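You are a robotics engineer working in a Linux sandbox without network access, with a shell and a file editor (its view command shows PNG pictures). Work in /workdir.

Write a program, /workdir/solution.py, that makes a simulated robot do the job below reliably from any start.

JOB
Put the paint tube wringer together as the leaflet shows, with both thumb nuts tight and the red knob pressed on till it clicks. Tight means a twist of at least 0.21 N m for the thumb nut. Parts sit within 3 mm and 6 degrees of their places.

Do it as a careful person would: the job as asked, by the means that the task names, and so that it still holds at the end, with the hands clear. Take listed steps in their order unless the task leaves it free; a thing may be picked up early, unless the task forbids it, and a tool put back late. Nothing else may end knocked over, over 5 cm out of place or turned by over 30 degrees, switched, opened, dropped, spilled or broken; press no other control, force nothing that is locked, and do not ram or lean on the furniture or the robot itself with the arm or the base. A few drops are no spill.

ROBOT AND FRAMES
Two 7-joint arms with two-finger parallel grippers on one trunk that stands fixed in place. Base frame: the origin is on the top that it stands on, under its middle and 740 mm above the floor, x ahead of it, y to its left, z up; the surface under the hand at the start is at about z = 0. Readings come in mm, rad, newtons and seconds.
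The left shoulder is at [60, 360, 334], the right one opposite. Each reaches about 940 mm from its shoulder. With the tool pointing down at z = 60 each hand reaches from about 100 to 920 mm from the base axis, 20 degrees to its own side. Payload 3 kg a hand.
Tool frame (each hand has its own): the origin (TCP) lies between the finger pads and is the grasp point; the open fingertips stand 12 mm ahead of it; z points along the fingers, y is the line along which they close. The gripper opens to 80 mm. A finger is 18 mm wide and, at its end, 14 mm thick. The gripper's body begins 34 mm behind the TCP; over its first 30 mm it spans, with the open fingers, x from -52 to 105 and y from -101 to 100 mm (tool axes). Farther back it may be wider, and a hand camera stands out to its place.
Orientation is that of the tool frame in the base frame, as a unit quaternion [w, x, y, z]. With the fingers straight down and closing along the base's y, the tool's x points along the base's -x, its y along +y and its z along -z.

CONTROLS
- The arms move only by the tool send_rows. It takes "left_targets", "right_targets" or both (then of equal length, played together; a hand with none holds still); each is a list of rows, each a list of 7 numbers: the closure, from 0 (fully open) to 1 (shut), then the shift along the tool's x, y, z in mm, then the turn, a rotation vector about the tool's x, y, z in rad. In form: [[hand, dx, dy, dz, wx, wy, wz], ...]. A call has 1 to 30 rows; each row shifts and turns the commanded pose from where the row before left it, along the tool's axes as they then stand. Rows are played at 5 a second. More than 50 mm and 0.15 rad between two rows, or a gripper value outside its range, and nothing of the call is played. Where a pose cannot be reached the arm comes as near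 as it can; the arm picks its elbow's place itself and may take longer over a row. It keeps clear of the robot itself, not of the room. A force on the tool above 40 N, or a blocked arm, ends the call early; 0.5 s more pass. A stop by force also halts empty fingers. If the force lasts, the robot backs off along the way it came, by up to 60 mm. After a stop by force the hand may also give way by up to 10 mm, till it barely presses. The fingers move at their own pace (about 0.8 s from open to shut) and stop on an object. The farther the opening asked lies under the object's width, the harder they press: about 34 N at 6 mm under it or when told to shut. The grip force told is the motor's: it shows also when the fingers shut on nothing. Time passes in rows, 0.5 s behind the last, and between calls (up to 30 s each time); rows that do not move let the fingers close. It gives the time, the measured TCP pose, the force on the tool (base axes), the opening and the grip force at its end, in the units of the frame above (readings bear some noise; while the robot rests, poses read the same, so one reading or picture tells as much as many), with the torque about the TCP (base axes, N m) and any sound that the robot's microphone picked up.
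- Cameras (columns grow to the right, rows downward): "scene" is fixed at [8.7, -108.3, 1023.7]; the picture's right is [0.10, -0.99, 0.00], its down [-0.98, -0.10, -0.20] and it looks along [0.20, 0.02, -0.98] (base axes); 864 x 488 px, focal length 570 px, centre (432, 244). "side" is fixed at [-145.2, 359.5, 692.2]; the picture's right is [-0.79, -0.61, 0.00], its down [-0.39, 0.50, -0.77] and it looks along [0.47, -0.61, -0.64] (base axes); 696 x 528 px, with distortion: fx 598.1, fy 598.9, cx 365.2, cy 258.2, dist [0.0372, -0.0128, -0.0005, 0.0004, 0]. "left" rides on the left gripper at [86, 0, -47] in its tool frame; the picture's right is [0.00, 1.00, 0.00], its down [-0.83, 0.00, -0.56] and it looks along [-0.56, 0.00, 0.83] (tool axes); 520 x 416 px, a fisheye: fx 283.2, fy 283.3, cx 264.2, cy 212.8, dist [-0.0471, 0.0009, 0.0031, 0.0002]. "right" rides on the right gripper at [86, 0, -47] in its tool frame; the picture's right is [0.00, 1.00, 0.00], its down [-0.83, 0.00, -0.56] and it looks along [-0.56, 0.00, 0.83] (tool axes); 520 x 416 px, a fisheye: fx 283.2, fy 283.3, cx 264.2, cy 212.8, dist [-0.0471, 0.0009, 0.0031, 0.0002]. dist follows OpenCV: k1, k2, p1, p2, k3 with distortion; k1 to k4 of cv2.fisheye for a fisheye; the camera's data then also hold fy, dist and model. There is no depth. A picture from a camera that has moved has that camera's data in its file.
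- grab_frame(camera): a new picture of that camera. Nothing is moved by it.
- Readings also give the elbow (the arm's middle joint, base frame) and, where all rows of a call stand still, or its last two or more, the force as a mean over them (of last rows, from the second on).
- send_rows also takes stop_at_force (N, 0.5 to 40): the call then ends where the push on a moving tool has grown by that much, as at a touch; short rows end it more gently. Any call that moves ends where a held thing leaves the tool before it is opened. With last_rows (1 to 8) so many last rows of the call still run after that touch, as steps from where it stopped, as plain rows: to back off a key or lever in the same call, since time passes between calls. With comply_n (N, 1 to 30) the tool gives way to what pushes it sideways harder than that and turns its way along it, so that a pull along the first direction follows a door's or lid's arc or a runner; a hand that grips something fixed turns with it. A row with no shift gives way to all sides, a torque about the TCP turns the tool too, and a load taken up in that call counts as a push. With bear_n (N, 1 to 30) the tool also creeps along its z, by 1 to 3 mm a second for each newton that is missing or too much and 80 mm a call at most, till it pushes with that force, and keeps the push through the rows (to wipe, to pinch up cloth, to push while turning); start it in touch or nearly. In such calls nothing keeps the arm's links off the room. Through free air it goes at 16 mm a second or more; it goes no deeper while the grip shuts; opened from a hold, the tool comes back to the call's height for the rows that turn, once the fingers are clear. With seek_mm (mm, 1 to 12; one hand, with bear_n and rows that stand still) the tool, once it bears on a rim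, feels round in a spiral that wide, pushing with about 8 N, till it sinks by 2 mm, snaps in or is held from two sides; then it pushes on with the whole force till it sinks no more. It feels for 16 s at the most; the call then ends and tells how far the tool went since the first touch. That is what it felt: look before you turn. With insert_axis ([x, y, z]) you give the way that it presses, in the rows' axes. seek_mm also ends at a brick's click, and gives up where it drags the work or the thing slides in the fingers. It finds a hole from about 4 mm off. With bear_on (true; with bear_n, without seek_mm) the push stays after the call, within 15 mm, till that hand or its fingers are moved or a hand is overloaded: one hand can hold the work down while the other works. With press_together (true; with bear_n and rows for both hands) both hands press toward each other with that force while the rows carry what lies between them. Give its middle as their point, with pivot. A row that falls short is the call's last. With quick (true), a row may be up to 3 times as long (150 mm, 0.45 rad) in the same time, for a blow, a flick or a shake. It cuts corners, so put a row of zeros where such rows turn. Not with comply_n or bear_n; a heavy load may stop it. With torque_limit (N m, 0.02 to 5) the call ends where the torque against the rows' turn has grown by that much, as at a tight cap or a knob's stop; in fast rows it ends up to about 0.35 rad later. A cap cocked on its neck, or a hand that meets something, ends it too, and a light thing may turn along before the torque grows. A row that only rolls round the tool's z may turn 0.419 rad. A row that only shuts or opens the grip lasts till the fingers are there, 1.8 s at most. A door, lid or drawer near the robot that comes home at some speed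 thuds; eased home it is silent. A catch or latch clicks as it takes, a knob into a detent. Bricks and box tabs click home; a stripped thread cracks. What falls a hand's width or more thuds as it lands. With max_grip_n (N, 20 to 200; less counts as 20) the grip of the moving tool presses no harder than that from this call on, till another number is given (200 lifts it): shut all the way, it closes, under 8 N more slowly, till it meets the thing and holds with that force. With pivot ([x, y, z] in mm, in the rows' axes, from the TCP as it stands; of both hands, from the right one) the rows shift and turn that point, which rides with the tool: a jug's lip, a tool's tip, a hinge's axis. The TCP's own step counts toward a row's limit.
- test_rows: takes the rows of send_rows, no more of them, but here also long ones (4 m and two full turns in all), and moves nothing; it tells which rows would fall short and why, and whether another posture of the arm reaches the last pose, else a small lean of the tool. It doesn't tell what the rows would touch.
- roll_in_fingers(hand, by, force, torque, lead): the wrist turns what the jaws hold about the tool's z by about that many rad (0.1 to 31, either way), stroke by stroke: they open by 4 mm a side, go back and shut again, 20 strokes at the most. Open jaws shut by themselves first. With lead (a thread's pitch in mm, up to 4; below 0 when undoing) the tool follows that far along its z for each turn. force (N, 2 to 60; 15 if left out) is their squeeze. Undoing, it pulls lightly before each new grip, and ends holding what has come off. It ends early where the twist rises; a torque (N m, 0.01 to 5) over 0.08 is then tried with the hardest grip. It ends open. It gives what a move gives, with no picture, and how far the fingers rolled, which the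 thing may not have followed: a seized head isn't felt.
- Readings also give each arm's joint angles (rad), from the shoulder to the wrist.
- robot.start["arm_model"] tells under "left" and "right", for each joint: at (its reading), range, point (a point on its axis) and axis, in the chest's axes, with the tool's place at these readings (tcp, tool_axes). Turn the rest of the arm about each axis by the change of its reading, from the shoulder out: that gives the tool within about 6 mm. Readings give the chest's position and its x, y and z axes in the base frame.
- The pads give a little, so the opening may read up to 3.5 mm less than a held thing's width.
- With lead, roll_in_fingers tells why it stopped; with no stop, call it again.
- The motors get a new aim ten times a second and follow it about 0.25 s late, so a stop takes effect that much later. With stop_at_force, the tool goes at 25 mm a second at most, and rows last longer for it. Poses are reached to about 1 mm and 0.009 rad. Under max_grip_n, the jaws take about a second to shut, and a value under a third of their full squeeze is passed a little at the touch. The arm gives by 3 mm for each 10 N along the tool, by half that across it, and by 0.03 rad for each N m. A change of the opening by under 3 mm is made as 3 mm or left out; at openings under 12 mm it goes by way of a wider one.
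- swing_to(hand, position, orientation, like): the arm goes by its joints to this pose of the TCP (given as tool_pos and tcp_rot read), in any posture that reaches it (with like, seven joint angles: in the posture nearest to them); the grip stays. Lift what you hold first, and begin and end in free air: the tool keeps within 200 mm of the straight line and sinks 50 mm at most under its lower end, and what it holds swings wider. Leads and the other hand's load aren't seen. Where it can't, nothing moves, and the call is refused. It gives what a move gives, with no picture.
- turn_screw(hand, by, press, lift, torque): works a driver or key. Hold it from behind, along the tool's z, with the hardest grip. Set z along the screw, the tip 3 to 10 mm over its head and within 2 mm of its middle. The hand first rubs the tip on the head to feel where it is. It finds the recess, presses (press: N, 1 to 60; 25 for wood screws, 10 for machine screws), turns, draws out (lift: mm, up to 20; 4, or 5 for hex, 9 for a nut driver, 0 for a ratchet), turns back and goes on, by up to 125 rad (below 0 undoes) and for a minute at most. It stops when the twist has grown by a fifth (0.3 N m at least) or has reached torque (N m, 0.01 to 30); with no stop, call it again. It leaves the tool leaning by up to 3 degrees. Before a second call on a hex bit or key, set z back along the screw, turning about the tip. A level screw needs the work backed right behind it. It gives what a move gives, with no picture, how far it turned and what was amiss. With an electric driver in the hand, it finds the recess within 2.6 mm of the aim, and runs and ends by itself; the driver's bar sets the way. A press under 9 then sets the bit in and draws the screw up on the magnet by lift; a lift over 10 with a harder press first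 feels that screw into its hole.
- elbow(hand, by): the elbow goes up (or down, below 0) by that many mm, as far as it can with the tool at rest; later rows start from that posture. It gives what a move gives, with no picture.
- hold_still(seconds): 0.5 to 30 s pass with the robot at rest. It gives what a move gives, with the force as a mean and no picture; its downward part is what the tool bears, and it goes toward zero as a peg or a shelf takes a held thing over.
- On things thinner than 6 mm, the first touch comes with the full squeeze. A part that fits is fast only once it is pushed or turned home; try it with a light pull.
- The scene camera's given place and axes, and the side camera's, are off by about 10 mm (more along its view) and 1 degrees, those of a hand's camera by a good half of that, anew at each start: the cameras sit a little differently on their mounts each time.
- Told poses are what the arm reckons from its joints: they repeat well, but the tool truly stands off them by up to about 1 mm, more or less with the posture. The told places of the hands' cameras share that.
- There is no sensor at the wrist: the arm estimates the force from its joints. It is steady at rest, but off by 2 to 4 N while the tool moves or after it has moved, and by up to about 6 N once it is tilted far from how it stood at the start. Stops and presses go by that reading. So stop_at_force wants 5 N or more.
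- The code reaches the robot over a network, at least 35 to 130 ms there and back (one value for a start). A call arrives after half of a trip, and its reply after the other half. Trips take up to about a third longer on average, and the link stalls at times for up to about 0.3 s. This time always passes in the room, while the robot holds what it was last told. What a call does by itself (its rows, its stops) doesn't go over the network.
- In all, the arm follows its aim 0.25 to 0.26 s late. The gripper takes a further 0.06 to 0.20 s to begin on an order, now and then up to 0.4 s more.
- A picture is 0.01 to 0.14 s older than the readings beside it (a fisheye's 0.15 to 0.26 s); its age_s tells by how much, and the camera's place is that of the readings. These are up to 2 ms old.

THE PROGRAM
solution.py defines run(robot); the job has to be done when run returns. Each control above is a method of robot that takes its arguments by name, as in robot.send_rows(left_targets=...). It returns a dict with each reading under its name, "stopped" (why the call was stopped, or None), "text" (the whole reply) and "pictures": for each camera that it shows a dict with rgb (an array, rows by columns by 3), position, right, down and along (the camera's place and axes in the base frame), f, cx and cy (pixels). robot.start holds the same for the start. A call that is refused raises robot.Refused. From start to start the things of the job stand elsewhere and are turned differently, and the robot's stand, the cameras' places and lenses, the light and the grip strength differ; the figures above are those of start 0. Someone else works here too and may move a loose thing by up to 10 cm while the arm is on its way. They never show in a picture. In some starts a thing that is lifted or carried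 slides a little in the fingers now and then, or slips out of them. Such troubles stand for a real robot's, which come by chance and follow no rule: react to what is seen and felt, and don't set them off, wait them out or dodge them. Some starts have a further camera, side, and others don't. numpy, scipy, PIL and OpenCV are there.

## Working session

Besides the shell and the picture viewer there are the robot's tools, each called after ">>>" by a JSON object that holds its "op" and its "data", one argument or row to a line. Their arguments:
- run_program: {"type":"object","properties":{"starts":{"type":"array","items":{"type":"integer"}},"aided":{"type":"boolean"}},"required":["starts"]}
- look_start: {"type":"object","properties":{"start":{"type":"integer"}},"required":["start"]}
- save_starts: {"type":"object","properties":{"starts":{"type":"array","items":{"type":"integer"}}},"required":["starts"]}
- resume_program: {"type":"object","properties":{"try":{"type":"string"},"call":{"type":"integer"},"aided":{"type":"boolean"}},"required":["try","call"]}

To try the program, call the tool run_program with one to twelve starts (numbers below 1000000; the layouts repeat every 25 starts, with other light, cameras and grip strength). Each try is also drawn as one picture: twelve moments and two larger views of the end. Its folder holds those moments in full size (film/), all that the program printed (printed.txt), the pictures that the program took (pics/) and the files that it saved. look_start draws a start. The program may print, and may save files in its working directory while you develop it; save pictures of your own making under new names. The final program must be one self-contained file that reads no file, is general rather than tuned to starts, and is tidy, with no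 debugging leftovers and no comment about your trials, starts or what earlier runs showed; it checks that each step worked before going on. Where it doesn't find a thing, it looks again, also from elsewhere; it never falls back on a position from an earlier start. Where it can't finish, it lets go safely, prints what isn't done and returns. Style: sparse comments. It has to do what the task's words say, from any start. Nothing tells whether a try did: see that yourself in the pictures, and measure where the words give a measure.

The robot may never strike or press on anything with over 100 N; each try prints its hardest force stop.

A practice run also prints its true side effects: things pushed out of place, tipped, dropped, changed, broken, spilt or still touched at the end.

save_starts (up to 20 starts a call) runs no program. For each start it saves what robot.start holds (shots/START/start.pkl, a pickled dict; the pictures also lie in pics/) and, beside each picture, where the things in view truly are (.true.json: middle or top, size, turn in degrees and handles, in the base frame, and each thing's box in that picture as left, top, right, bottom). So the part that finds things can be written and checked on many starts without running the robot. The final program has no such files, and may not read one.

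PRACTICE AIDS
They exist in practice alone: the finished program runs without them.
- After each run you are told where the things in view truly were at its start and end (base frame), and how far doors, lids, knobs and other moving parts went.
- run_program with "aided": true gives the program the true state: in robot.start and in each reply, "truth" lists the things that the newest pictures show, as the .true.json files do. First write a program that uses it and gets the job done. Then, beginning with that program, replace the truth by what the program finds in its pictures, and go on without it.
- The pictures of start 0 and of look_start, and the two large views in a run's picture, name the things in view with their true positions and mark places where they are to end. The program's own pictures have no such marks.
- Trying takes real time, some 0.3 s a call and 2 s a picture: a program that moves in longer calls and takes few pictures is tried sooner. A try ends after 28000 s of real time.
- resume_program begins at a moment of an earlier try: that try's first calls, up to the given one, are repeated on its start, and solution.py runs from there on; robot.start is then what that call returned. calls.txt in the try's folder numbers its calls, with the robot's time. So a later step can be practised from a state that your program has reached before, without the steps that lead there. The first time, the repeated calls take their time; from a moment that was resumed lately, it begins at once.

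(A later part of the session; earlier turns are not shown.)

```bash
cd /workdir; cat src/g_wfind.py src/h_*.py
```

```text
# ---------------------------------------------------------------- finding things

CELL = 2.0
RESTING = (30, 30, 0.3, 0.1, 0.1, 300)


class Chart:
    """The pictures laid out on a level plane over a part of the table."""

    def __init__(self, views, blockers, span, height):
        self.views, self.corner = views, np.array(span[::2], float)
        x, y = np.meshgrid(np.arange(span[0], span[1], CELL), np.arange(span[2], span[3], CELL))
        points = np.stack([x, y, np.full_like(x, height)], -1)
        self.pixels, self.weights = [], []
        if not views:
            raise Failed('no camera can get a view of the table')
        for view in views:
            coarse = points[::4, ::4]
            seen = view.sees(coarse.reshape(-1, 3), blockers).reshape(coarse.shape[:2])
            seen = cv2.erode(seen.astype(np.uint8), np.ones((3, 3))).repeat(4, 0).repeat(4, 1)[:len(x), :x.shape[1]]
            rays = view.camera[:3, 3] - points
            self.pixels.append(view.project(points))
            self.weights.append(seen * (rays[..., 2] / (rays ** 2).sum(-1)) ** 3)
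        self.weights = np.array(self.weights) / np.maximum(np.sum(self.weights, 0), 1e-30)

    def layers(self, colour):
        return np.array([view.colour(colour, pixels) for view, pixels in zip(self.views, self.pixels)])

    def blend(self, colour):
        return (self.layers(colour) * self.weights).sum(0).astype(np.float32)

    def bare(self):
        return ((self.layers('table') > 0.5) & (self.weights > 0)).any(0)

    def search(self, image, outlines, yaws, least, count):
        """Best matches of an outline that is filled in the image and clear around: (score, pose)."""
        size = int(max(np.linalg.norm(outline, axis=1).max() for outline in outlines) / CELL) + 5
        scores = []
        for yaw in yaws:
            fill = np.zeros((2 * size + 1,) * 2, np.float32)
            for outline in outlines:
                corners = outline @ turn(EZ, np.radians(yaw))[:2, :2].T / CELL + size
                cv2.fillConvexPoly(fill, cv2.convexHull(np.round(16 * corners).astype(np.int32)), 1, shift=4)
            around = cv2.dilate(fill, np.ones((7, 7))) - fill
            scores.append(cv2.filter2D(image, -1, fill / fill.sum() - around / around.sum(), borderType=cv2.BORDER_REPLICATE))
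        best, which, found = np.max(scores, 0), np.argmax(scores, 0), []
        while len(found) < count and best.max() > least:
            row, column = np.unravel_index(best.argmax(), best.shape)
            found.append(shift(*(self.corner + CELL * np.array([column, row]))) @ spin(EZ, yaws[which[row, column]]))
            cv2.circle(best, (int(column), int(row)), max(11, int(0.6 * size)), 0, -1)
        return found


def likeness(shape, colour, place, views, blockers, shifts=np.zeros((1, 3))):
    """For each shift: the share of edges and how much the shape's colour stands out from what is round it."""
    sums, counts = np.sum([view.evidence(shape, colour, place, shifts, blockers) for view in views], 0)
    edges, within, around = sums / np.maximum(counts, 1)
    return edges, np.maximum(within - 0.6 * around, 0)


def judge(shape, colour, place, views, blockers, spread, reach=4, pivot=None, expected=None):
    """Fits a shape and tells how well edges and colour bear it out, from 0 to 1."""
    place, edges = fit(shape, place, views, blockers, spread, reach, pivot, expected)
    return place, np.sqrt(edges * likeness(shape, colour, place, views, blockers)[1][0])


def locate(shape, colour, guess, views, blockers, span, angle, spread=RESTING, pivot=None):
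    """The best place and its score, among shifts over a span of the pivot's x and y and turns about its z."""
    pivot = shift(*carry(guess, shape.middle)) if pivot is None else pivot
    step = min(np.linalg.norm(view.camera[:3, 3] - pivot[:3, 3]) for view in views) / 120
    xs, ys = (step * np.arange(np.floor(low / step), np.ceil(high / step) + 1) for low, high in (span[:2], span[2:]))
    shifts = np.array([(x, y, 0) for x in xs for y in ys]) @ pivot[:3, :3].T
    turns = int(angle / min(12, 1.5 * np.degrees(step / shape.radius)))
    if shape.axis is not None and abs(pivot[:3, 2] @ guess[:3, :3] @ shape.axis) > 0.9:
        turns = 0
    tries = []
    for yaw in np.linspace(-angle, angle, 2 * turns + 1) if turns else [0]:
        place = pivot @ spin(EZ, yaw) @ inverse(pivot) @ guess
        scores = np.prod(likeness(shape, colour, place, views, blockers, shifts), 0)
        tries.append((scores.max(), shift(*shifts[scores.argmax()]) @ place))
    tries.sort(key=lambda result: -result[0])
    return max((judge(shape, colour, place, views, blockers, spread, 4, pivot, guess if angle < 45 else place)
                for _, place in tries[:3]), key=lambda result: result[1])


def square(half):
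    return -half, half, -half, half


def nearest(views, point, blockers, count=3):
    return sorted((view for view in views if view.sees(point[None], blockers)[0]),
                  key=lambda view: np.linalg.norm(view.camera[:3, 3] - point))[:count]


def identify(kind, guess, views, blockers, half):
    """Locates a part at any heading. The rollers are told apart, and end from end, by the long axle."""
    shape = SHORT_ROLLER.shape if kind is LONG_ROLLER else kind.shape
    near = nearest(views, carry(guess, shape.middle), blockers)
    if not near:
        return guess, 0.0
    place, score = locate(shape, kind.colour, guess, near, blockers, square(half), 90 if shape is SHORT_ROLLER.shape else 180)
    if shape is SHORT_ROLLER.shape:
        ends = [place @ twist for _, twist in HALF_TURNS]
        axles = [np.sqrt(np.prod(likeness(LONG_AXLE, kind.colour, end, nearest(views, carry(end, LONG_AXLE.middle), blockers) or near,
                                          blockers))) for end in ends]
        place, score = ends[np.argmax(axles)], min(score, 1.3 * max(axles) if kind is LONG_ROLLER else 1 - max(axles))
    return place, score * any(view.shows(shape, place, blockers) for view in near)


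def detect(kind, rest, views, blockers, span):
    """Places on the table where a part may lie in this rest, as (place, score)."""
    shape, found = kind.shape, []
    rest = shift(*-carry(rest, shape.middle)[:2]) @ rest
    chart = Chart(views, blockers, span, carry(rest, shape.middle)[2])
    outlines = [carry(rest, solid.corners)[:, :2] for solid in shape.solids]
    for guess in chart.search(chart.blend(kind.colour), outlines, range(0, 360, 15), 0.25, 5):
        found.append(identify(kind, guess @ rest, views, blockers, 16))
        if found[-1][1] > 0.78:
            break
    return found


# ---------------------------------------------------------------- planning

LIFT = 70.0


class Move:
    """A straight-lined tool path from its far end (path[0]) inward, with what it is meant for.
    Once found feasible it has postures in which to begin it."""

    def __init__(self, cost, path, near=None, **purpose):
        self.cost, self.path, self.near, self.postures = cost, path, near, None
        self.__dict__.update(purpose)


def cheapest(moves):
    return sorted(moves, key=lambda move: move.cost)


class Room:
    def __init__(self, arms):
        self.arms = arms
        self.parts, self.clutter = [], Boxes()
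        self.surveyed = False
        self.frame = self.leaflet = self.cradle = self.chock = None
        self.span = (-80.0, 740.0, min(-760.0, arms[0].tool[1, 3] - 140), 200.0)

    def other(self, arm):
        return next(other for other in self.arms if other is not arm)

    def field(self):
        return np.add(self.span, (30, -30, 15, 0))

    def loose(self):
        return [part for part in self.parts if not part.mounted]

    def fixtures(self):
        boxes = MAST_BOXES + FOOT_BOXES.at(pose(self.arms[0].chain.foot)) + FOOT_BOXES.at(pose(self.arms[1].chain.foot))
        return boxes if self.leaflet is None else boxes + LEAFLET_BOXES.at(self.leaflet)

    def things(self, without=None, frame=True, holders=True):
        """Boxes round all that stands on the table."""
        boxes = self.fixtures()
        for place, fixture, wanted in ((self.frame, FRAME_BOXES, frame), (self.cradle, CRADLE_BOXES, holders),
                                       (self.chock, CHOCK_BOXES, holders)):
            if wanted and place is not None:
                boxes += fixture.at(place)
        for part in self.parts:
            if part is not without and all(part is not arm.held for arm in self.arms):
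                boxes += part.kind.boxes.at(part.place, 0 if part.mounted else 0.5)
        return boxes

    def obstacles(self, without=None):
        """The things, the table, and all that has not been looked at."""
        _, far, right, left = self.span
        boxes = self.things(without) + Boxes(
            (-900, 1500, -2000, 1500, -100, -3), (-900, -200, -2000, 1500, 0, 1500), (far, 1500, -2000, 1500, 0, 1500), (-900, 1500, -2000, right, 0, 1500),
            (150, far, left, 1500, 0, 50), (380, far, left, 1500, 0, 270))
        if self.leaflet is None:
            boxes += Boxes((500, far, right, left, 0, 270), (380, 500, right, left, 0, 200))
        if not self.surveyed:
            boxes += Boxes((0, 500, right, left, 0, 115 if self.frame is None else 55))
        return boxes

    def space(self, arm, opening=None, without=None):
        hand = HAND_BODY + finger_boxes(arm.width if opening is None else opening)
        if arm.held and opening is None:
            hand += arm.held.kind.boxes.at(arm.in_hand)
        return Space(arm, self.other(arm), self.obstacles(without), hand)

    def free_spots(self, part):
        """Open places on the table, on the way from the part to the frame: (cost, place)."""
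        back, far, right, left = self.span
        points = np.array(list(product(np.arange(max(back + 100, 100), far - 100, 25), np.arange(right + 120, left - 60, 25), [0])))
        things = self.things(part) + self.clutter
        room = ball_gaps(points[None], part.kind.shape.radius, things.poses, things.halves)[0].min(1)
        high = ball_gaps(points[None] + (0, 0, 110), 50, things.poses, things.halves)[0].min(1)
        reach = np.min([np.linalg.norm(points - arm.chain.foot, axis=1) for arm in self.arms], 0)
        costs = (sum(np.linalg.norm(points - place[:3, 3], axis=1) for place in (part.place, self.frame)) / 250
                 + np.maximum(50 - room, 0) / 10 + np.maximum(70 - high, 0) / 20 + np.maximum(290 - reach, 0) / 30)
        costs[room < 15] = np.inf
        spots = []
        while len(spots) < 6 and np.isfinite(costs.min()):
            spots.append((costs.min(), pose(points[costs.argmin()])))
            costs[np.linalg.norm(points - points[costs.argmin()], axis=1) < 100] = np.inf
        return spots


def feasible(space, moves, count=1, least=1.0):
    """The cheapest few of the moves that the hand has room for and the arm can follow."""
    moves = [move for move, gap in zip(moves, space.hand_gap(np.array([move.path[-1] for move in moves])))
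             if gap > least] if moves else []
    if not moves:
        return []
    poses = [sampled(move.path, 18) for move in moves]
    for move, gaps in zip(moves, np.split(space.hand_gap(np.concatenate(poses)), np.cumsum([len(p) for p in poses])[:-1])):
        move.cost += 5 * (1 - min(gaps.min() / 8, 1)) ** 2 if gaps.min() > least else np.inf
    found, refused = [], []
    for move in cheapest(moves):
        if not np.isfinite(move.cost) or len(found) >= count and move.cost > found[count - 1].cost - 1.5:
            break
        if any(np.abs(move.path[-1] - tool)[:3, :3].max() < 0.08 and apart(move.path[-1], tool)[0] < 10 for tool in refused):
            continue
        q, costs = space.ways(move.path)
        if move.near is not None:
            costs = costs + 0.4 * np.linalg.norm(q - move.near, axis=1)
        if len(q):
            move.cost, move.postures = move.cost + costs.min(), q[np.argsort(costs)]
            found = cheapest(found + [move])
        else:
            refused.append(move.path[-1])
    return found


def seat_moves(room, arm, part, seat, hold, width, least=1.0):
    kind = part.kind
    moves = [Move(cost + extra, [room.frame @ seat @ out @ twist @ hold for out in entry], arm.q if arm.held else None)
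             for cost, twist in kind.seat_turns for extra, entry in kind.entries]
    return feasible(room.space(arm, width + 6, part), moves, 3 if arm.held else 1, least)


def seat_grips(room, arm, part, seat):
    """The grips with which this arm can mount the part: (cost, hold, width, posture at the seat)."""
    return [(cost + move.cost, hold, width, move.postures[0]) for cost, hold, width in part.kind.grips
            for move in seat_moves(room, arm, part, seat, hold, width, 2.0)[:1]]


def pick_move(cost, place, hold, near, **purpose):
    return Move(cost, [shift(z=LIFT) @ place @ hold, place @ hold], near, place=place, hold=hold, **purpose)


def direct_picks(room, arm, part, place, grips):
    """Ways to take the part from a place with a grip that also serves to mount it."""
    found = []
    for play, penalty in ((6, 0), (3, 2)):
        if grips and not found:
            opening = grips[0][2] + 2 * play
            moves = [pick_move(cost + extra + penalty, place @ twist, hold, near, arm=arm, part=part, width=width, opening=opening, rest=None)
                     for cost, hold, width, near in grips for extra, twist in part.kind.pick_turns]
            clear = clears_table(np.array([move.path[-1] for move in moves]), opening)
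            found = feasible(room.space(arm, opening, part), [move for move, good in zip(moves, clear) if good], 2)
    return found


def set_downs(kind, rest, holds, tilts):
    """Tool poses that leave the part on the table, that many degrees about the grip short of its rest."""
    tools = rest @ holds @ spin(EY, tilts)
    lowest = ((tools @ inverse(holds))[:, 2] @ np.c_[kind.shape.corners, np.ones(len(kind.shape.corners))].T).min(1)
    return pose(np.outer(0.5 - lowest, EZ)) @ tools


def put_moves(room, arm, part, rest, hold, width, near):
    tilts = np.array([0, 4, -4, 8, -8, 12, -12, 16, -16])
    downs = set_downs(part.kind, rest, np.array([hold] * len(tilts)), tilts)
    k = np.argmax(clears_table(downs, width + 10))
    moves = [Move(cost, [shift(z=height) @ spot @ spin(EZ, yaw) @ downs[k] for height in (45, 0)], near,
                  place=spot @ spin(EZ, yaw) @ rest) for cost, spot in room.free_spots(part) for yaw in range(0, 360, 30)]
    return feasible(room.space(arm, width + 10, part), moves, 12)


def shift_picks(room, arm, part, rest, random):
    """Ways to take the part so that it can be put down elsewhere, in the given rest."""
    kind, found = part.kind, []
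    for play, penalty in ((6, 0), (2.5, 3)):
        for pinch in kind.pinches if not found else ():
            opening = pinch.width + 2 * play
            holds, costs = pinch.holds(kind, random)
            tilts = random.choice([0, 0, 4, -4, 8, -8, 12, -12], len(holds)) * (kind.stage(part.place) > 0)
            good = clears_table(set_downs(kind, rest, holds, tilts), opening)
            holds, costs = holds[good], (costs + np.abs(tilts) / 4)[good]
            extra, twists = (np.array(column) for column in zip(*kind.pick_turns))
            i, j = np.indices((len(holds), len(twists))).reshape(2, -1)
            tools = part.place @ twists[j] @ holds[i]
            costs = costs[i] + extra[j] + 8 * (1 + tools[:, 2, 2]) + penalty
            valid = np.flatnonzero(clears_table(tools, opening))
            chosen = valid[np.argsort(costs[valid] + random.uniform(0, 12, len(valid)))[:1200]]
            found += feasible(room.space(arm, opening, part), [
                pick_move(costs[k], part.place @ twists[j[k]], holds[i[k]], None, arm=arm, part=part,
                          width=pinch.width, opening=opening, rest=rest) for k in chosen], 2)
    return cheapest(found)
```

```bash
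cd /workdir; cat src/i_*.py
```

```text
# ---------------------------------------------------------------- getting about and looking round

LENS_SPREAD = [4, 4, 6, 0.6, 0.6, 0.6]
SWEEP = [(-50, 300, -90), (0, 300, -90), (50, 300, -90), (50, 300, 90), (0, 300, 90), (-50, 300, 90)]
SEARCH_ORDER = (LONG_ROLLER, SHORT_ROLLER, KNOB, BRIDGE, GUIDE, BLOCK, NUT)
FAINT, LIKELY, SURE, CERTAIN = 0.3, 0.45, 0.55, 0.66


class Scout:
    def __init__(self, robot):
        self.robot = robot
        self.right, self.left = Arm(robot, 'right'), Arm(robot, 'left')
        self.room = Room([self.right, self.left])
        self.random = np.random.default_rng(0)
        self.tumbled = set()
        self.focus = self.right.tool[:3, 3]

    def pause(self):
        reply = self.robot.hold_still(seconds=0.5)
        for arm in self.room.arms:
            arm.read(reply)

    def look(self, arm):
        self.pause()
        return View(self.robot.grab_frame(camera=arm.side)['pictures'][arm.side], arm, self.room.other(arm))

    def travel(self, arm, moves):
        """Takes the arm to the start of one of the moves, in a posture from which it can go through with it."""
        space = self.room.space(arm)
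        for move in moves[:4]:
            tried = []
            for q in move.postures:
                if len(tried) == 3 or any(np.abs(q - other).max() < 0.5 for other in tried):
                    continue
                tried.append(q)
                route = space.route(arm.q, q, arm.held is not None, self.random)
                if (route is not None and all(arm.swing(waypoint) for waypoint in route[:-1]) and arm.swing(q, move.path[0])
                        and (len(move.path) == 1 or arm.can_follow(move.path[1:]))):
                    return move
                print('  [no way]', route is None, end=' ')  # dbg
        raise Failed(f'the {arm.side} arm found no way')

    def go_to_any(self, arm, choices):
        self.travel(arm, feasible(self.room.space(arm), [Move(cost, [tool], arm.q) for cost, tool in choices], 3, 8))

    def view_of(self, arm, point, yaw, distance, blockers):
        """Goes to see a point from above, with the hand turned by about this yaw."""
        blockers = blockers + arm.links().without_near(arm.tool[:3, 3], 250)
        choices = []
        for turned, lean, further in product(range(-180, 180, 30), (0, 20, -20, 40), (0, 50)):
            tool = grip(point, yaw + turned, lean, distance + further)
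            if not blockers.hide(point[None], carry(tool, CAMERA_AT))[0]:
                choices.append((abs(lean) / 15 + further / 25 + abs(turned) / 15, tool))
        self.go_to_any(arm, choices)
        return self.look(arm)

    def views_of(self, arm, point, yaws, distance=130, blockers=None):
        views, blockers = [], blockers or self.room.things().without_near(point, 8)
        for yaw in yaws:
            with contextlib.suppress(Failed):
                views.append(self.view_of(arm, point, yaw, distance, blockers))
        return views

    def park(self, arm):
        side = 1 if arm is self.left else -1
        if apart(arm.tool, arm.parked)[0] > 5:
            self.go_to_any(arm, [(abs(bearing - 40) / 20 + abs(yaw) / 90, pose(arm.chain.foot) @ spin(EZ, side * bearing)
                                  @ grip((330, 0, 420), yaw, 0, 0)) for bearing in (40, 20, 0) for yaw in (0, 45, -45)])
            arm.parked = arm.tool

    def sweep(self, stations):
        views = []
        for bearing, radius, yaw in stations:
            with contextlib.suppress(Failed):
                self.go_to_any(self.right, [
                    (cost, pose(self.right.chain.foot) @ spin(EZ, bearing + offset) @ grip((radius, 0, height), yaw, -12, 0))
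                    for cost, offset, height in ((0, 0, 305), (2, 0, 340), (4, -0.2 * bearing, 340))])
                views.append(self.look(self.right))
        return views

    def random_sweep(self):
        return self.sweep([(bearing + self.random.uniform(-12, 12), self.random.uniform(280, 400),
                            self.random.choice([-140, -90, -45, 0, 45, 90, 140])) for bearing in range(-75, 76, 30)])

    def survey(self):
        self.left.move(shift(z=max(0, 390 - self.left.tool[2, 3])) @ self.left.tool)
        self.park(self.left)
        views = self.sweep(SWEEP)
        for tries_left in (2, 1, 0):
            try:
                self.find_table(views)
                self.find_leaflet(views)
                views += self.find_frame(views)
                break
            except Failed:
                if not tries_left:
                    raise
                views += self.random_sweep()
        self.find_table(views)
        self.find_leaflet(views)
        self.search(views)

    def find_table(self, views):
        chart = Chart(views, Boxes(), (-200, 900, -1200, self.room.span[3]), 0)
        bare = cv2.morphologyEx((chart.blend('table') > 0.7).astype(np.uint8), cv2.MORPH_OPEN, np.ones((15, 15)))
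        xs, ys = (chart.corner[axis] + CELL * np.flatnonzero(bare.sum(axis) * CELL > 100) for axis in (0, 1))
        if not len(xs) or not len(ys):
            raise Failed('the table was not found')
        self.room.span = (xs[0], xs[-1] - 10, ys[0] + 10, self.room.span[3])

    def find_leaflet(self, views):
        """The leaflet stands on the table like a tent; its foot shows as a long straight end of the bare top."""
        room = self.room
        chart = Chart(views, Boxes(), (200, room.span[1] - 90, room.span[2], room.span[3] + 200), 0)
        covered = chart.blend('grey') * ~chart.bare()
        strip = np.array([(0, -210), (40, -210), (40, 210), (0, 210)])
        found = [guess for guess in chart.search(covered, [strip], range(-30, 31, 2), 0.15, 3) if guess[1, 3] < room.span[3] - 100]
        if found:
            place, score = judge(LEAFLET_SHAPE, 'grey', found[0], views, Boxes(), (15, 30, 1, 0.3, 2, 5), 20)
            print('leaflet', round(score, 2), place[:2, 3].round(), round(heading(place)))  # dbg
            room.leaflet = place if score > 0.25 else None

    def find_frame(self, views):
        room = self.room
        chart = Chart(views, room.things(), room.field(), 8)
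        plate = FRAME_SHAPE.solids[0].corners[:, :2] - FRAME_SHAPE.middle[:2]
        for guess in chart.search(chart.blend('blue'), [plate], range(-90, 90, 5), 0.3, 2):
            room.frame = guess @ shift(*-FRAME_SHAPE.middle[:2])
            with contextlib.suppress(Failed):
                return self.calibrate(self.right)
        room.frame = None
        raise Failed('the frame was not found')

    def calibrate(self, arm):
        """Fits the way the arm's camera sits on its mount, and with the first camera the frame's place."""
        room, middle = self.room, shift(*FRAME_SHAPE.middle[:2])
        views = self.views_of(arm, carry(room.frame, FRAME_SHAPE.middle), (90, 0, -90, 180), blockers=room.fixtures())
        if len(views) < 2:
            raise Failed(f'the {arm.side} camera cannot get over the frame')
        blockers, results = room.things(frame=False), []
        for attempt in range(24):
            scatter = self.random.normal(size=8) * [3, 3, 5, 0, 0, 0, 4, 4] * (attempt > 0)
            turned = (0, 0, 180, 0, 90, -90)[attempt % 6] * (arm is self.right)
            arm.lens, place = nudge(scatter[:6]), room.frame @ middle @ shift(*scatter[6:]) @ spin(EZ, turned) @ inverse(middle)
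            for reach in (20, 10, 6):
                place, share = fit(FRAME_SHAPE, place, views, blockers, (15, 15, 0.7, 0.3, 0.3, 20), reach, lens_spread=LENS_SPREAD)
            results.append((share, place, arm.lens))
            if share > 0.62:
                break
        share, place, arm.lens = max(results, key=lambda result: result[0])
        print(f'{arm.side} camera fitted, share {share:.2f}', attempt, twist(arm.lens).round(3), place[:3, 3].round(1), round(heading(place), 2))  # dbg
        if share < 0.45:
            raise Failed(f'the {arm.side} camera does not make out the frame')
        arm.calibrated = True
        if arm is self.right:
            room.frame = place
        return views

    def missing(self):
        needed, known = [kind for kind, _ in STEPS], [part.kind for part in self.room.parts]
        return [kind for kind in SEARCH_ORDER for _ in range(needed.count(kind) - known.count(kind))]

    def refresh(self, views):
        """Brings the places of the loose parts up to date, and forgets those that are seen to be gone."""
        room = self.room
        for part in room.loose():
            kind, blockers = part.kind, room.things(part)
            near = [view for view in nearest(views, part.middle, blockers)
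                    if np.linalg.norm(view.camera[:3, 3] - part.middle) < 330 and view.shows(kind.shape, part.place, blockers)]
            if near:
                place, score = locate(kind.shape, kind.colour, part.place, near, blockers, square(6), 8)
                if score > LIKELY and max(apart(place, part.place)) < 4:
                    self.note(part, place)
                else:
                    print('  gone:', kind.name, round(score, 2))  # dbg
                    room.parts.remove(part)

    def search(self, views):
        """Finds the parts that are missing, looking on from elsewhere if need be."""
        self.room.surveyed, dismissed = False, []
        for lap in range(3):
            if lap and self.missing():
                views = views[-12:] + self.random_sweep()
            for kind in self.missing():
                self.find_part(kind, views, lap > 0 or kind in self.tumbled, dismissed)
        self.room.surveyed = True

    def find_part(self, kind, views, any_rest, dismissed):
        room = self.room
        rests = [kind.stocked] + [rest for _, rest in kind.rests if any_rest and rest is not kind.stocked]
        holders = kind not in (LONG_ROLLER, SHORT_ROLLER, KNOB)
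        things, taken = room.things(), room.things(frame=False, holders=holders)
        found = sorted((result for rest in rests for result in detect(kind, rest, views, things, room.field())),
                       key=lambda result: -result[1])
        print(kind.name, [(round(float(score), 2), *place[:2, 3].round().tolist()) for place, score in found[:3]])  # dbg
        looks_left = 3
        for place, score in found:
            part = Part(kind, place)
            if score < FAINT or not looks_left:
                return
            if (taken.distances(np.r_[part.middle[:2], 3]).min() < 6
                    or any(key == (kind, any_rest) and np.linalg.norm(part.middle - point) < 20 for key, point in dismissed)):
                continue
            dismissed.append(((kind, any_rest), part.middle))
            if score < CERTAIN or any_rest:
                place, score = self.examine(kind, part.middle, rests)
                looks_left -= 1
            if score > SURE and box_gaps(place[None], kind.boxes, room.things(holders=holders))[0] > -4:
                room.parts.append(part)
                return self.note(part, place)

    def examine(self, kind, point, rests):
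        """Looks closely from two sides to tell in which rest, and where exactly, a part lies."""
        room = self.room
        views, blockers = self.views_of(self.right, point, (50, -70), 100), room.things(holders=False)
        if np.abs(carry(inverse(room.frame), point)[:2] - FRAME_SHAPE.middle[:2]).max() < 80:
            rests = rests + [shift(z=8.4) @ rest for rest in rests]
        results = [identify(kind, shift(*(point - carry(rest, kind.shape.middle))[:2]) @ rest, views, blockers, 13)
                   for rest in rests]
        print('  examined', [round(float(score), 2) for _, score in results])  # dbg
        return max(results, key=lambda result: result[1])

    def note(self, part, place):
        room, height = self.room, place[2, 3]
        part.place = place
        level = shift(*place[:3, 3]) @ spin(EZ, heading(place))
        if part.kind is LONG_ROLLER and 22 < height < 27:
            room.cradle = level @ shift(-28)
        elif part.kind is SHORT_ROLLER and 22 < height < 27 and room.cradle is not None:
            room.cradle = level @ spin(EZ, 180 * (level[:3, 0] @ room.cradle[:3, 0] < 0)) @ shift(28)
        elif part.kind is KNOB and 26 < height < 32:
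            room.chock = level
```

```bash
cd /workdir; cat src/j_*.py; cat dev/r_log.py
```

```text
# ---------------------------------------------------------------- the job

PITCH = 1.0
RUN_DOWN_TORQUE = 0.25
NIP_TORQUES = (0.42, 0.33, 0.27)


def plane_along(point, normal, direction):
    """Axes at a point with z along the normal and y as near as can be to the direction."""
    x = np.cross(direction, normal)
    x /= np.linalg.norm(x)
    return pose(point, np.array([x, np.cross(normal, x), normal]).T)


def short_of(arm, target, way):
    return (target - arm.tool)[:3, 3] @ way


class Job(Scout):
    def choose(self, kind, seat):
        """The best ways to take a part of this kind: straight for its seat, or else to put it down more handily."""
        room = self.room
        parts = [part for part in room.loose() if part.kind is kind]
        if not parts:
            raise Failed(f'no {kind.name} is in sight')
        self.grips, picks = {}, []
        for arm, toll in ((self.right, 0), (self.left, 3)):
            self.park(room.other(arm))
            self.grips[arm] = [(cost + toll, *rest) for cost, *rest in seat_grips(room, arm, parts[0], seat)]
            for part in parts:
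                picks += direct_picks(room, arm, part, part.place, self.grips[arm])
            if picks and cheapest(picks)[0].cost < 11:
                return cheapest(picks)
        for (arm, toll), part in product(((self.right, 11), (self.left, 13)), parts):
            stage = kind.stage(part.place)
            rest = next(rest for lower, rest in kind.rests if lower == max(stage - 1, 0))
            for move in shift_picks(room, arm, part, rest, self.random):
                move.cost += toll + 10 * (stage + part.shifts)
                picks.append(move)
        if not picks:
            raise Failed(f'no hand can get at the {kind.name}')
        return cheapest(picks)

    def hover(self, picks):
        """Goes over a part and looks at it again. Returns the move, or None if that has to be planned anew."""
        room, arm = self.room, picks[0].arm
        self.park(room.other(arm))
        if not arm.calibrated:
            self.calibrate(arm)
        arm.open_to(picks[0].opening)
        move = self.travel(arm, [move for move in picks if move.arm is arm and move.opening == picks[0].opening])
        part, kind, blockers = move.part, move.part.kind, room.things(move.part, holders=False)
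        self.focus, view = part.middle, self.look(arm)
        print(kind.name, arm.side, 'direct' if move.rest is None else 'shift', round(move.cost, 1), 'at', arm.reply['clock'])  # dbg
        if not view.shows(kind.shape, move.place, blockers):
            view = self.view_of(arm, part.middle, heading(arm.tool), 100, blockers)
            self.travel(arm, [move])
        place, score = locate(kind.shape, kind.colour, move.place, [view], blockers, square(10), 12)
        print(f'  above: {score:.2f}', twist(inverse(move.place) @ place).round(2))  # dbg
        moved = max(apart(place, move.place)) > 3.5
        if score < (CERTAIN if moved else SURE):
            room.parts.remove(part)
            raise Failed(f'the {kind.name} is not where it was')
        self.note(part, place)
        return None if moved else move

    def take(self, move):
        arm, part, kind = move.arm, move.part, move.part.kind
        place, blockers = part.place, self.room.things(part, holders=False)
        arm.settle_at(shift(z=LIFT) @ place @ move.hold, 100, 0.6)
        arm.feel_to(place @ move.hold)
        view = self.look(arm)
        if view.shows(kind.shape, place, blockers):
            place, score = judge(kind.shape, kind.colour, place, [view], blockers, (1.5, 1.5, 1.5, 0.3, 0.3, 2), 6)
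            print(f'  down: {score:.2f}', twist(inverse(part.place) @ place).round(2))  # dbg
            if score < FAINT:
                raise Failed(f'the {kind.name} is not between the fingers')
            if apart(arm.tool, place @ move.hold)[0] > 0.5:
                arm.move(place @ move.hold, speed=25, stop_at_force=8)
        arm.in_hand = arm.as_taken = inverse(arm.tool) @ place
        arm.open_to(0)
        arm.play(arm.still(2))
        if not -5 < arm.width - move.width < 3 or arm.width < 1:
            raise Failed(f'the fingers did not close well on the {kind.name}')
        arm.held, arm.held_width = part, arm.width
        arm.back_out()
        self.check_grip(arm)

    def check_grip(self, arm):
        part = arm.held
        if arm.width < arm.held_width - min(4, arm.held_width / 2):
            arm.held = None
            self.lose(part, arm.tool[:3, 3])
            raise Failed(f'the {part.kind.name} slipped out of the fingers')

    def lose(self, part, near):
        self.room.parts.remove(part)
        self.tumbled.add(part.kind)
        self.focus = near

    def inspect_load(self, arm, view):
        """Finds how the held part sits in the fingers, where it may have slid or turned."""
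        self.check_grip(arm)
        kind, tool, blockers = arm.held.kind, view.tool, self.room.things()
        if not view.shows(kind.shape, tool @ arm.in_hand, blockers):
            return
        pivot = plane_along(carry(tool, (0, 0, 5)), tool[:3, 1], -EZ)
        place, score = judge(kind.shape, kind.colour, tool @ arm.in_hand, [view], blockers, (0.7, 1, 1, 0.6, 0.6, 1), 3, pivot)
        slid, better = locate(kind.shape, kind.colour, tool @ arm.as_taken, [view], blockers, (-2, 2, -2, 12), 14,
                              (0.7, 4, 1.2, 0.8, 0.8, 5), pivot)
        if max(score, better) < FAINT:
            raise Failed(f'the {kind.name} has moved in the fingers')
        arm.in_hand = inverse(tool) @ (slid if better > score + 0.08 else place)
        print(f'  in hand: {score:.2f}/{better:.2f}', (arm.in_hand[:3, 3] - arm.as_taken[:3, 3]).round(1), np.degrees(rotvec(arm.in_hand[:3, :3] @ arm.as_taken[:3, :3].T)).round(1), end='')  # dbg

    def align(self, arm, seat):
        """Places the held part and the frame from one picture, and returns the frame's place."""
        room, view = self.room, self.look(arm)
        self.inspect_load(arm, view)
        blockers = room.things(frame=False) + arm.held.kind.boxes.at(arm.tool @ arm.in_hand, 1.5)
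        frame, share = fit(FRAME_SHAPE, room.frame, [view], blockers, (1.5, 1.5, 1.5, 0.2, 0.2, 0.4), 4, room.frame @ seat)
        print(f'  frame: {share:.2f}', twist(inverse(room.frame) @ frame)[:3].round(1))  # dbg
        return frame if share > 0.3 else room.frame

    def let_go(self, arm, play):
        arm.open_to(min(arm.width + 1 + play, 80))
        arm.play(arm.still(2))
        arm.held = None

    def put_down(self, arm, rest, next_seat=None):
        room, part, kind = self.room, arm.held, arm.held.kind
        moves = put_moves(room, arm, part, rest, inverse(arm.in_hand), arm.width, arm.q)
        if next_seat is not None and kind.stage(rest) == 0:
            for move in moves[:12]:
                move.cost += min((pick.cost for each, grips in self.grips.items()
                                  for pick in direct_picks(room, each, part, move.place, grips)), default=30)
            moves = cheapest(moves[:12])
        move = self.travel(arm, moves)
        place = move.path[-1] @ arm.in_hand
        with contextlib.suppress(Failed):
            self.inspect_load(arm, self.look(arm))
        if not arm.held:
            raise Failed(f'the {kind.name} slipped out of the fingers')
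        arm.way_out.append(arm.tool)
        arm.move(shift(z=-2) @ place @ inverse(arm.in_hand), speed=50, stop_at_force=6)
        print('  put down', (arm.tool @ arm.in_hand - place)[:3, 3].round(1), move.place[:3, 3].round())  # dbg
        if next_seat is not None and (arm.tool @ arm.in_hand - place)[2, 3] > 4:
            room.clutter += kind.boxes.at(move.place, 15)
            raise Failed(f'something lies under the {kind.name}')
        self.let_go(arm, 8)
        arm.back_out()
        part.place, part.shifts = move.place, part.shifts + (kind.stage(part.place) == 0)
        view, blockers = self.look(arm), room.things(part)
        if view.shows(kind.shape, part.place, blockers):
            place, score = locate(kind.shape, kind.colour, part.place, [view], blockers, square(10), 15)
            print(f'  lies: {score:.2f}', twist(inverse(part.place) @ place).round(2))  # dbg
            if score < CERTAIN:
                self.lose(part, part.middle)
                raise Failed(f'the {kind.name} does not lie as it was put down')
            part.place = place

    def present(self, arm, seat):
        """Brings the held part up to its seat. Returns where the tool has to go from there, and which way."""
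        room = self.room
        move = self.travel(arm, seat_moves(room, arm, arm.held, seat, inverse(arm.in_hand), arm.width + 1, 0))
        *approach, release = [inverse(room.frame) @ tool @ arm.in_hand for tool in move.path]
        frame = self.align(arm, seat)
        for place in approach[1:]:
            arm.feel_to(frame @ place @ inverse(arm.in_hand))
        frame = self.align(arm, seat)
        arm.settle_at(frame @ approach[-1] @ inverse(arm.in_hand), 20, 0.3)
        arm.way_out.append(arm.tool)
        arm.held.place = room.frame @ pose(seat[:3, 3], release[:3, :3])
        way = frame[:3, :3] @ (release - approach[-1])[:3, 3]
        return frame @ release @ inverse(arm.in_hand), way / np.linalg.norm(way)

    def mount(self, arm, seat):
        part = arm.held
        engage = {NUT: self.start_nut, KNOB: self.press_on}.get(part.kind, self.slide_in)
        for tries_left in (2, 1, 0):
            try:
                target, way = self.present(arm, seat)
                engage(arm, target, way)
                break
            except Failed as trouble:
                print(' ', trouble)  # dbg
                if not (tries_left and arm.held):
                    raise
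                self.check_grip(arm)
                arm.back_out()
        if part.kind is NUT:
            self.tighten(arm, target, way)
        else:
            self.let_go(arm, 6)
        arm.back_out()
        self.confirm(arm, part, way)

    def slide_in(self, arm, target, way):
        # A part that is let go above its seat meets nothing that it could be pressed against.
        beyond = 0 if apart(target @ arm.in_hand, arm.held.place)[0] > 3 else 2
        for _ in range(4):
            before = short_of(arm, target, way)
            arm.move(shift(*(before + beyond) * way) @ arm.tool, speed=15, stop_at_force=14)
            print('  in:', bool(arm.reply['stopped']), (arm.tool - target)[:3, 3].round(1), arm.force)  # dbg
            self.check_grip(arm)
            if short_of(arm, target, way) > max(1.5, before - 1):
                arm.press(way, 12, 3)
                print('  seek:', (arm.tool - target)[:3, 3].round(1), tail(arm))  # dbg
            if short_of(arm, target, way) < 1.5:
                return
        if short_of(arm, target, way) > 4:
            raise Failed(f'the {arm.held.kind.name} does not go in')

    def start_nut(self, arm, target, way):
        arm.move(target, speed=15, stop_at_force=6)
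        print('  touch:', (arm.tool - target)[:3, 3].round(1), arm.force)  # dbg
        if short_of(arm, target, way) > 8.7:
            arm.press(way, 8, 3)
            print('  seek:', (arm.tool - target)[:3, 3].round(1), tail(arm))  # dbg
        self.check_grip(arm)
        if not 2 < short_of(arm, target, way) < 8.7:
            raise Failed('the thumb nut does not go on its stud')

    def tighten(self, arm, target, way):
        """Runs the nut down and nips it up as hard as the fingers' grip allows."""
        part, arm.held = arm.held, None
        for _ in range(7):
            reached = arm.roll(by=31, lead=PITCH, torque=RUN_DOWN_TORQUE)
            if short_of(arm, target, way) < (2.5 if reached else -2):
                if any(arm.roll(by=1.2, force=60, torque=torque) for torque in NIP_TORQUES):
                    return
        arm.open_to(0)
        if arm.width > arm.held_width / 2:
            raise Stuck('the thumb nut does not get tight')
        self.lose(part, part.middle)
        raise Failed('the thumb nut came off its stud')

    def press_on(self, arm, target, way):
        arm.clicked = False
        arm.move(target, speed=15, stop_at_force=8)
        print('  touch:', (arm.tool - target)[:3, 3].round(1), arm.force)  # dbg
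        for _ in range(3):
            arm.press(way, 30, 3)
            print('  press:', (arm.tool - target)[:3, 3].round(1), arm.force, arm.clicked, tail(arm))  # dbg
            self.check_grip(arm)
            if arm.clicked:
                return
        raise Failed('the red knob does not click')

    def confirm(self, arm, part, way):
        """Checks by sight that a part has come to rest in its seat."""
        room, kind, seated = self.room, part.kind, part.place
        blockers, pivot = room.things(part), plane_along(part.middle, room.frame[:3, 0], -way)
        views, place, score = [self.look(arm)], seated, 0
        for yaws in ((), (0, 130, -130)):
            views = [view for view in views + self.views_of(arm, part.middle, yaws, 110, room.things(part, frame=False))
                     if view.shows(kind.shape, seated, blockers)]
            if views:
                place, score = locate(kind.shape, kind.colour, seated, views, blockers, (-1, 1, -2, 22), 10, (1, 6, 0.7, 1, 2, 4), pivot)
            distance, angle = apart(place, seated)
            print(f'  seated: {score:.2f}', len(views), (place - seated)[:3, 3].round(1), round(angle, 1))  # dbg
            if score > LIKELY and distance < 2.8 and angle < 5:
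                break
        else:
            # The nut's twist and the knob's click have already told that they are home.
            if kind not in (NUT, KNOB):
                part.place, self.focus = place, part.middle
                if score < SURE:
                    self.lose(part, part.middle)
                raise Failed(f'the {kind.name} does not sit in its place')
        part.mounted = True

    def empty_hands(self):
        self.pause()
        for arm in self.room.arms:
            part = arm.held
            with contextlib.suppress(Failed):
                if part:
                    self.check_grip(arm)
                    arm.back_out()
                    upward = (arm.tool @ arm.in_hand)[2, :3]
                    self.put_down(arm, max((rest for _, rest in part.kind.rests), key=lambda rest: rest[2, :3] @ upward))
            if arm.held:
                arm.way_out.append(arm.tool)
                arm.move(shift(z=-arm.tool[2, 3]) @ arm.tool, speed=50, stop_at_force=6)
                self.lose(part, arm.tool[:3, 3])
            if arm.closure == 1:
                self.let_go(arm, 6)
            arm.back_out()

    def recover(self):
        """Gets the hands empty and clear, and takes stock of the table anew."""
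        self.empty_hands()
        self.park(self.left)
        self.room.surveyed = False
        views = self.views_of(self.right, self.focus * [1, 1, 0], (0, 110, -110), 190)
        self.refresh(views)
        self.search(views)

    def step(self, kind, seat):
        searches_left = 2
        for _ in range(12):
            try:
                move = self.hover(self.choose(kind, seat))
                if move is None:
                    continue
                self.take(move)
                if move.rest is None:
                    return self.mount(move.arm, seat)
                self.put_down(move.arm, move.rest, seat)
            except Failed as trouble:
                print(f'{trouble}; looking again')
                self.recover()
                if all(part.kind is not kind for part in self.room.loose()):
                    self.tumbled.add(kind)
                    searches_left -= 1
                    if searches_left < 0:
                        raise Stuck(f'the {kind.name} was not found')
        raise Stuck(f'the {kind.name} could not be mounted')


def tail(arm):  # dbg
    return arm.reply['text'].split('chest axes')[-1].split('\n', 1)[-1].replace('\n', ' | ')[:300]  # dbg
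  # dbg
  # dbg
def run(robot):
    job, steps = Job(robot), list(STEPS)
    try:
        job.survey()
        while steps:
            job.step(*steps[0])
            steps.pop(0)
        print('The wringer is put together.')
    except (Failed, Stuck, robot.Refused) as trouble:
        print(f'Stopped, since {trouble}. Not done:', ', '.join(kind.name for kind, _ in steps))
    with contextlib.suppress(Failed, robot.Refused):
        job.empty_hands()
        job.park(job.left)
        job.park(job.right)


import pickle as _pickle, os as _os, time as _time, builtins as _b, traceback as _tb
_views, _short = [], []
def print(*a, **k):
    if 'file' in k: return _b.print(*a, **k)
    with open('out.txt', 'a') as f: _b.print(*a, file=f, **k)
    t = ' '.join(map(str, a))
    if any(w in t for w in ('looking again', 'Stopped', 'put together')): _b.print(t)
def _logged(self, arm):
    reply = self.robot.hold_still(seconds=0.5)
    for each in self.room.arms: each.read(reply)
    o = self.robot.grab_frame(camera=arm.side); pic = o['pictures'][arm.side]
    r = self.room
    state = dict(lens=arm.lens, frame=r.frame, leaflet=r.leaflet, cradle=r.cradle, chock=r.chock, span=r.span, parts=[(p.kind.name, p.place, p.mounted) for p in r.parts],
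                 held=arm.held and r.parts.index(arm.held), in_hand=getattr(arm, 'in_hand', None), call=self.robot.n)
    with open('views.pkl', 'ab') as f:
        _pickle.dump((pic, {k: v for k, v in reply.items() if k != 'pictures'}, o.get('truth'), arm.side, state), f)
    _views.append(0); print(f'#{len(_views) - 1}', end=' ')
    return View(pic, arm, self.room.other(arm))
Scout.look = _logged

class _Spy:
    def __init__(self, robot): self.robot, self.start, self.Refused, self.n = robot, robot.start, robot.Refused, 0
    def __getattr__(self, name):
        def call(**k):
            try: r = getattr(self.robot, name)(**k)
            except self.Refused as e:
                print('R', end=' ')
                with open('log.txt', 'a') as f: print('REFUSED', name, k, e, file=f)
                raise
            self.n += 1
            with open('log.txt', 'a') as f: print(self.n, name, str(k)[-250:], '\n   ', ' | '.join(l for l in r.get('text', '').split('\n') if not l.startswith(('chest', 'left_' if k.get('hand', 'left' if 'left_targets' in k else '') != 'left' else 'right_'))), file=f)
            if 'heard' in r.get('text', ''): print('<' + r['text'].partition('heard:')[2].partition('\n')[0] + f' @{self.n}>', end=' ')
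            return r
        return call

_KINDS = {k.name: k for k, _ in STEPS}
class _P(_pickle.Pickler):
    def persistent_id(self, o):
        return o.name if isinstance(o, Kind) else 'robot' if isinstance(o, _Spy) else 'C:' + o.__name__ if isinstance(o, type) and globals().get(o.__name__) is o and o.__module__ == __name__ else None
class _U(_pickle.Unpickler):
    def persistent_load(self, i): return self.spy if i == 'robot' else globals()[i[2:]] if i.startswith('C:') else _KINDS[i]
_step = Job.step
def _saved(self, kind, seat):
    i = next(i for i, s in enumerate(STEPS) if s[1] is seat)
    with open(f'state{i}.pkl', 'wb') as f: _P(f).dump(self)
    print(f'[step {i} call {self.robot.n} cpu {_time.process_time():.0f}]', end=' ')
    return _step(self, kind, seat)
Job.step = _saved
_recover, _count = Job.recover, []
def _limited(self):
    _count.append(0)
    if len(_count) > 5: raise Stuck('too many recoveries (dev)')
    print(f'[recover call {self.robot.n}]', end=' ')
    _recover(self)
Job.recover = _limited
_run = run
def run(robot):
    np.set_printoptions(suppress=True)
    spy = _Spy(robot)
    if not _os.path.exists('/workdir/dev/resume.txt'): return _run(spy)
    d, i, n, *first = open('/workdir/dev/resume.txt').read().split(); spy.n = int(n)
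    with open(f'/workdir/runs/{d}/state{i}.pkl', 'rb') as f:
        u = _U(f); u.spy = spy; job = u.load()
    job.pause()
    try:
        for kind, seat in STEPS[int((first or [i])[0]):int(first[1]) if len(first) > 1 else None]: job.step(kind, seat)
    except Stuck as e: print('Stopped', e)
    job.park(job.right)
```

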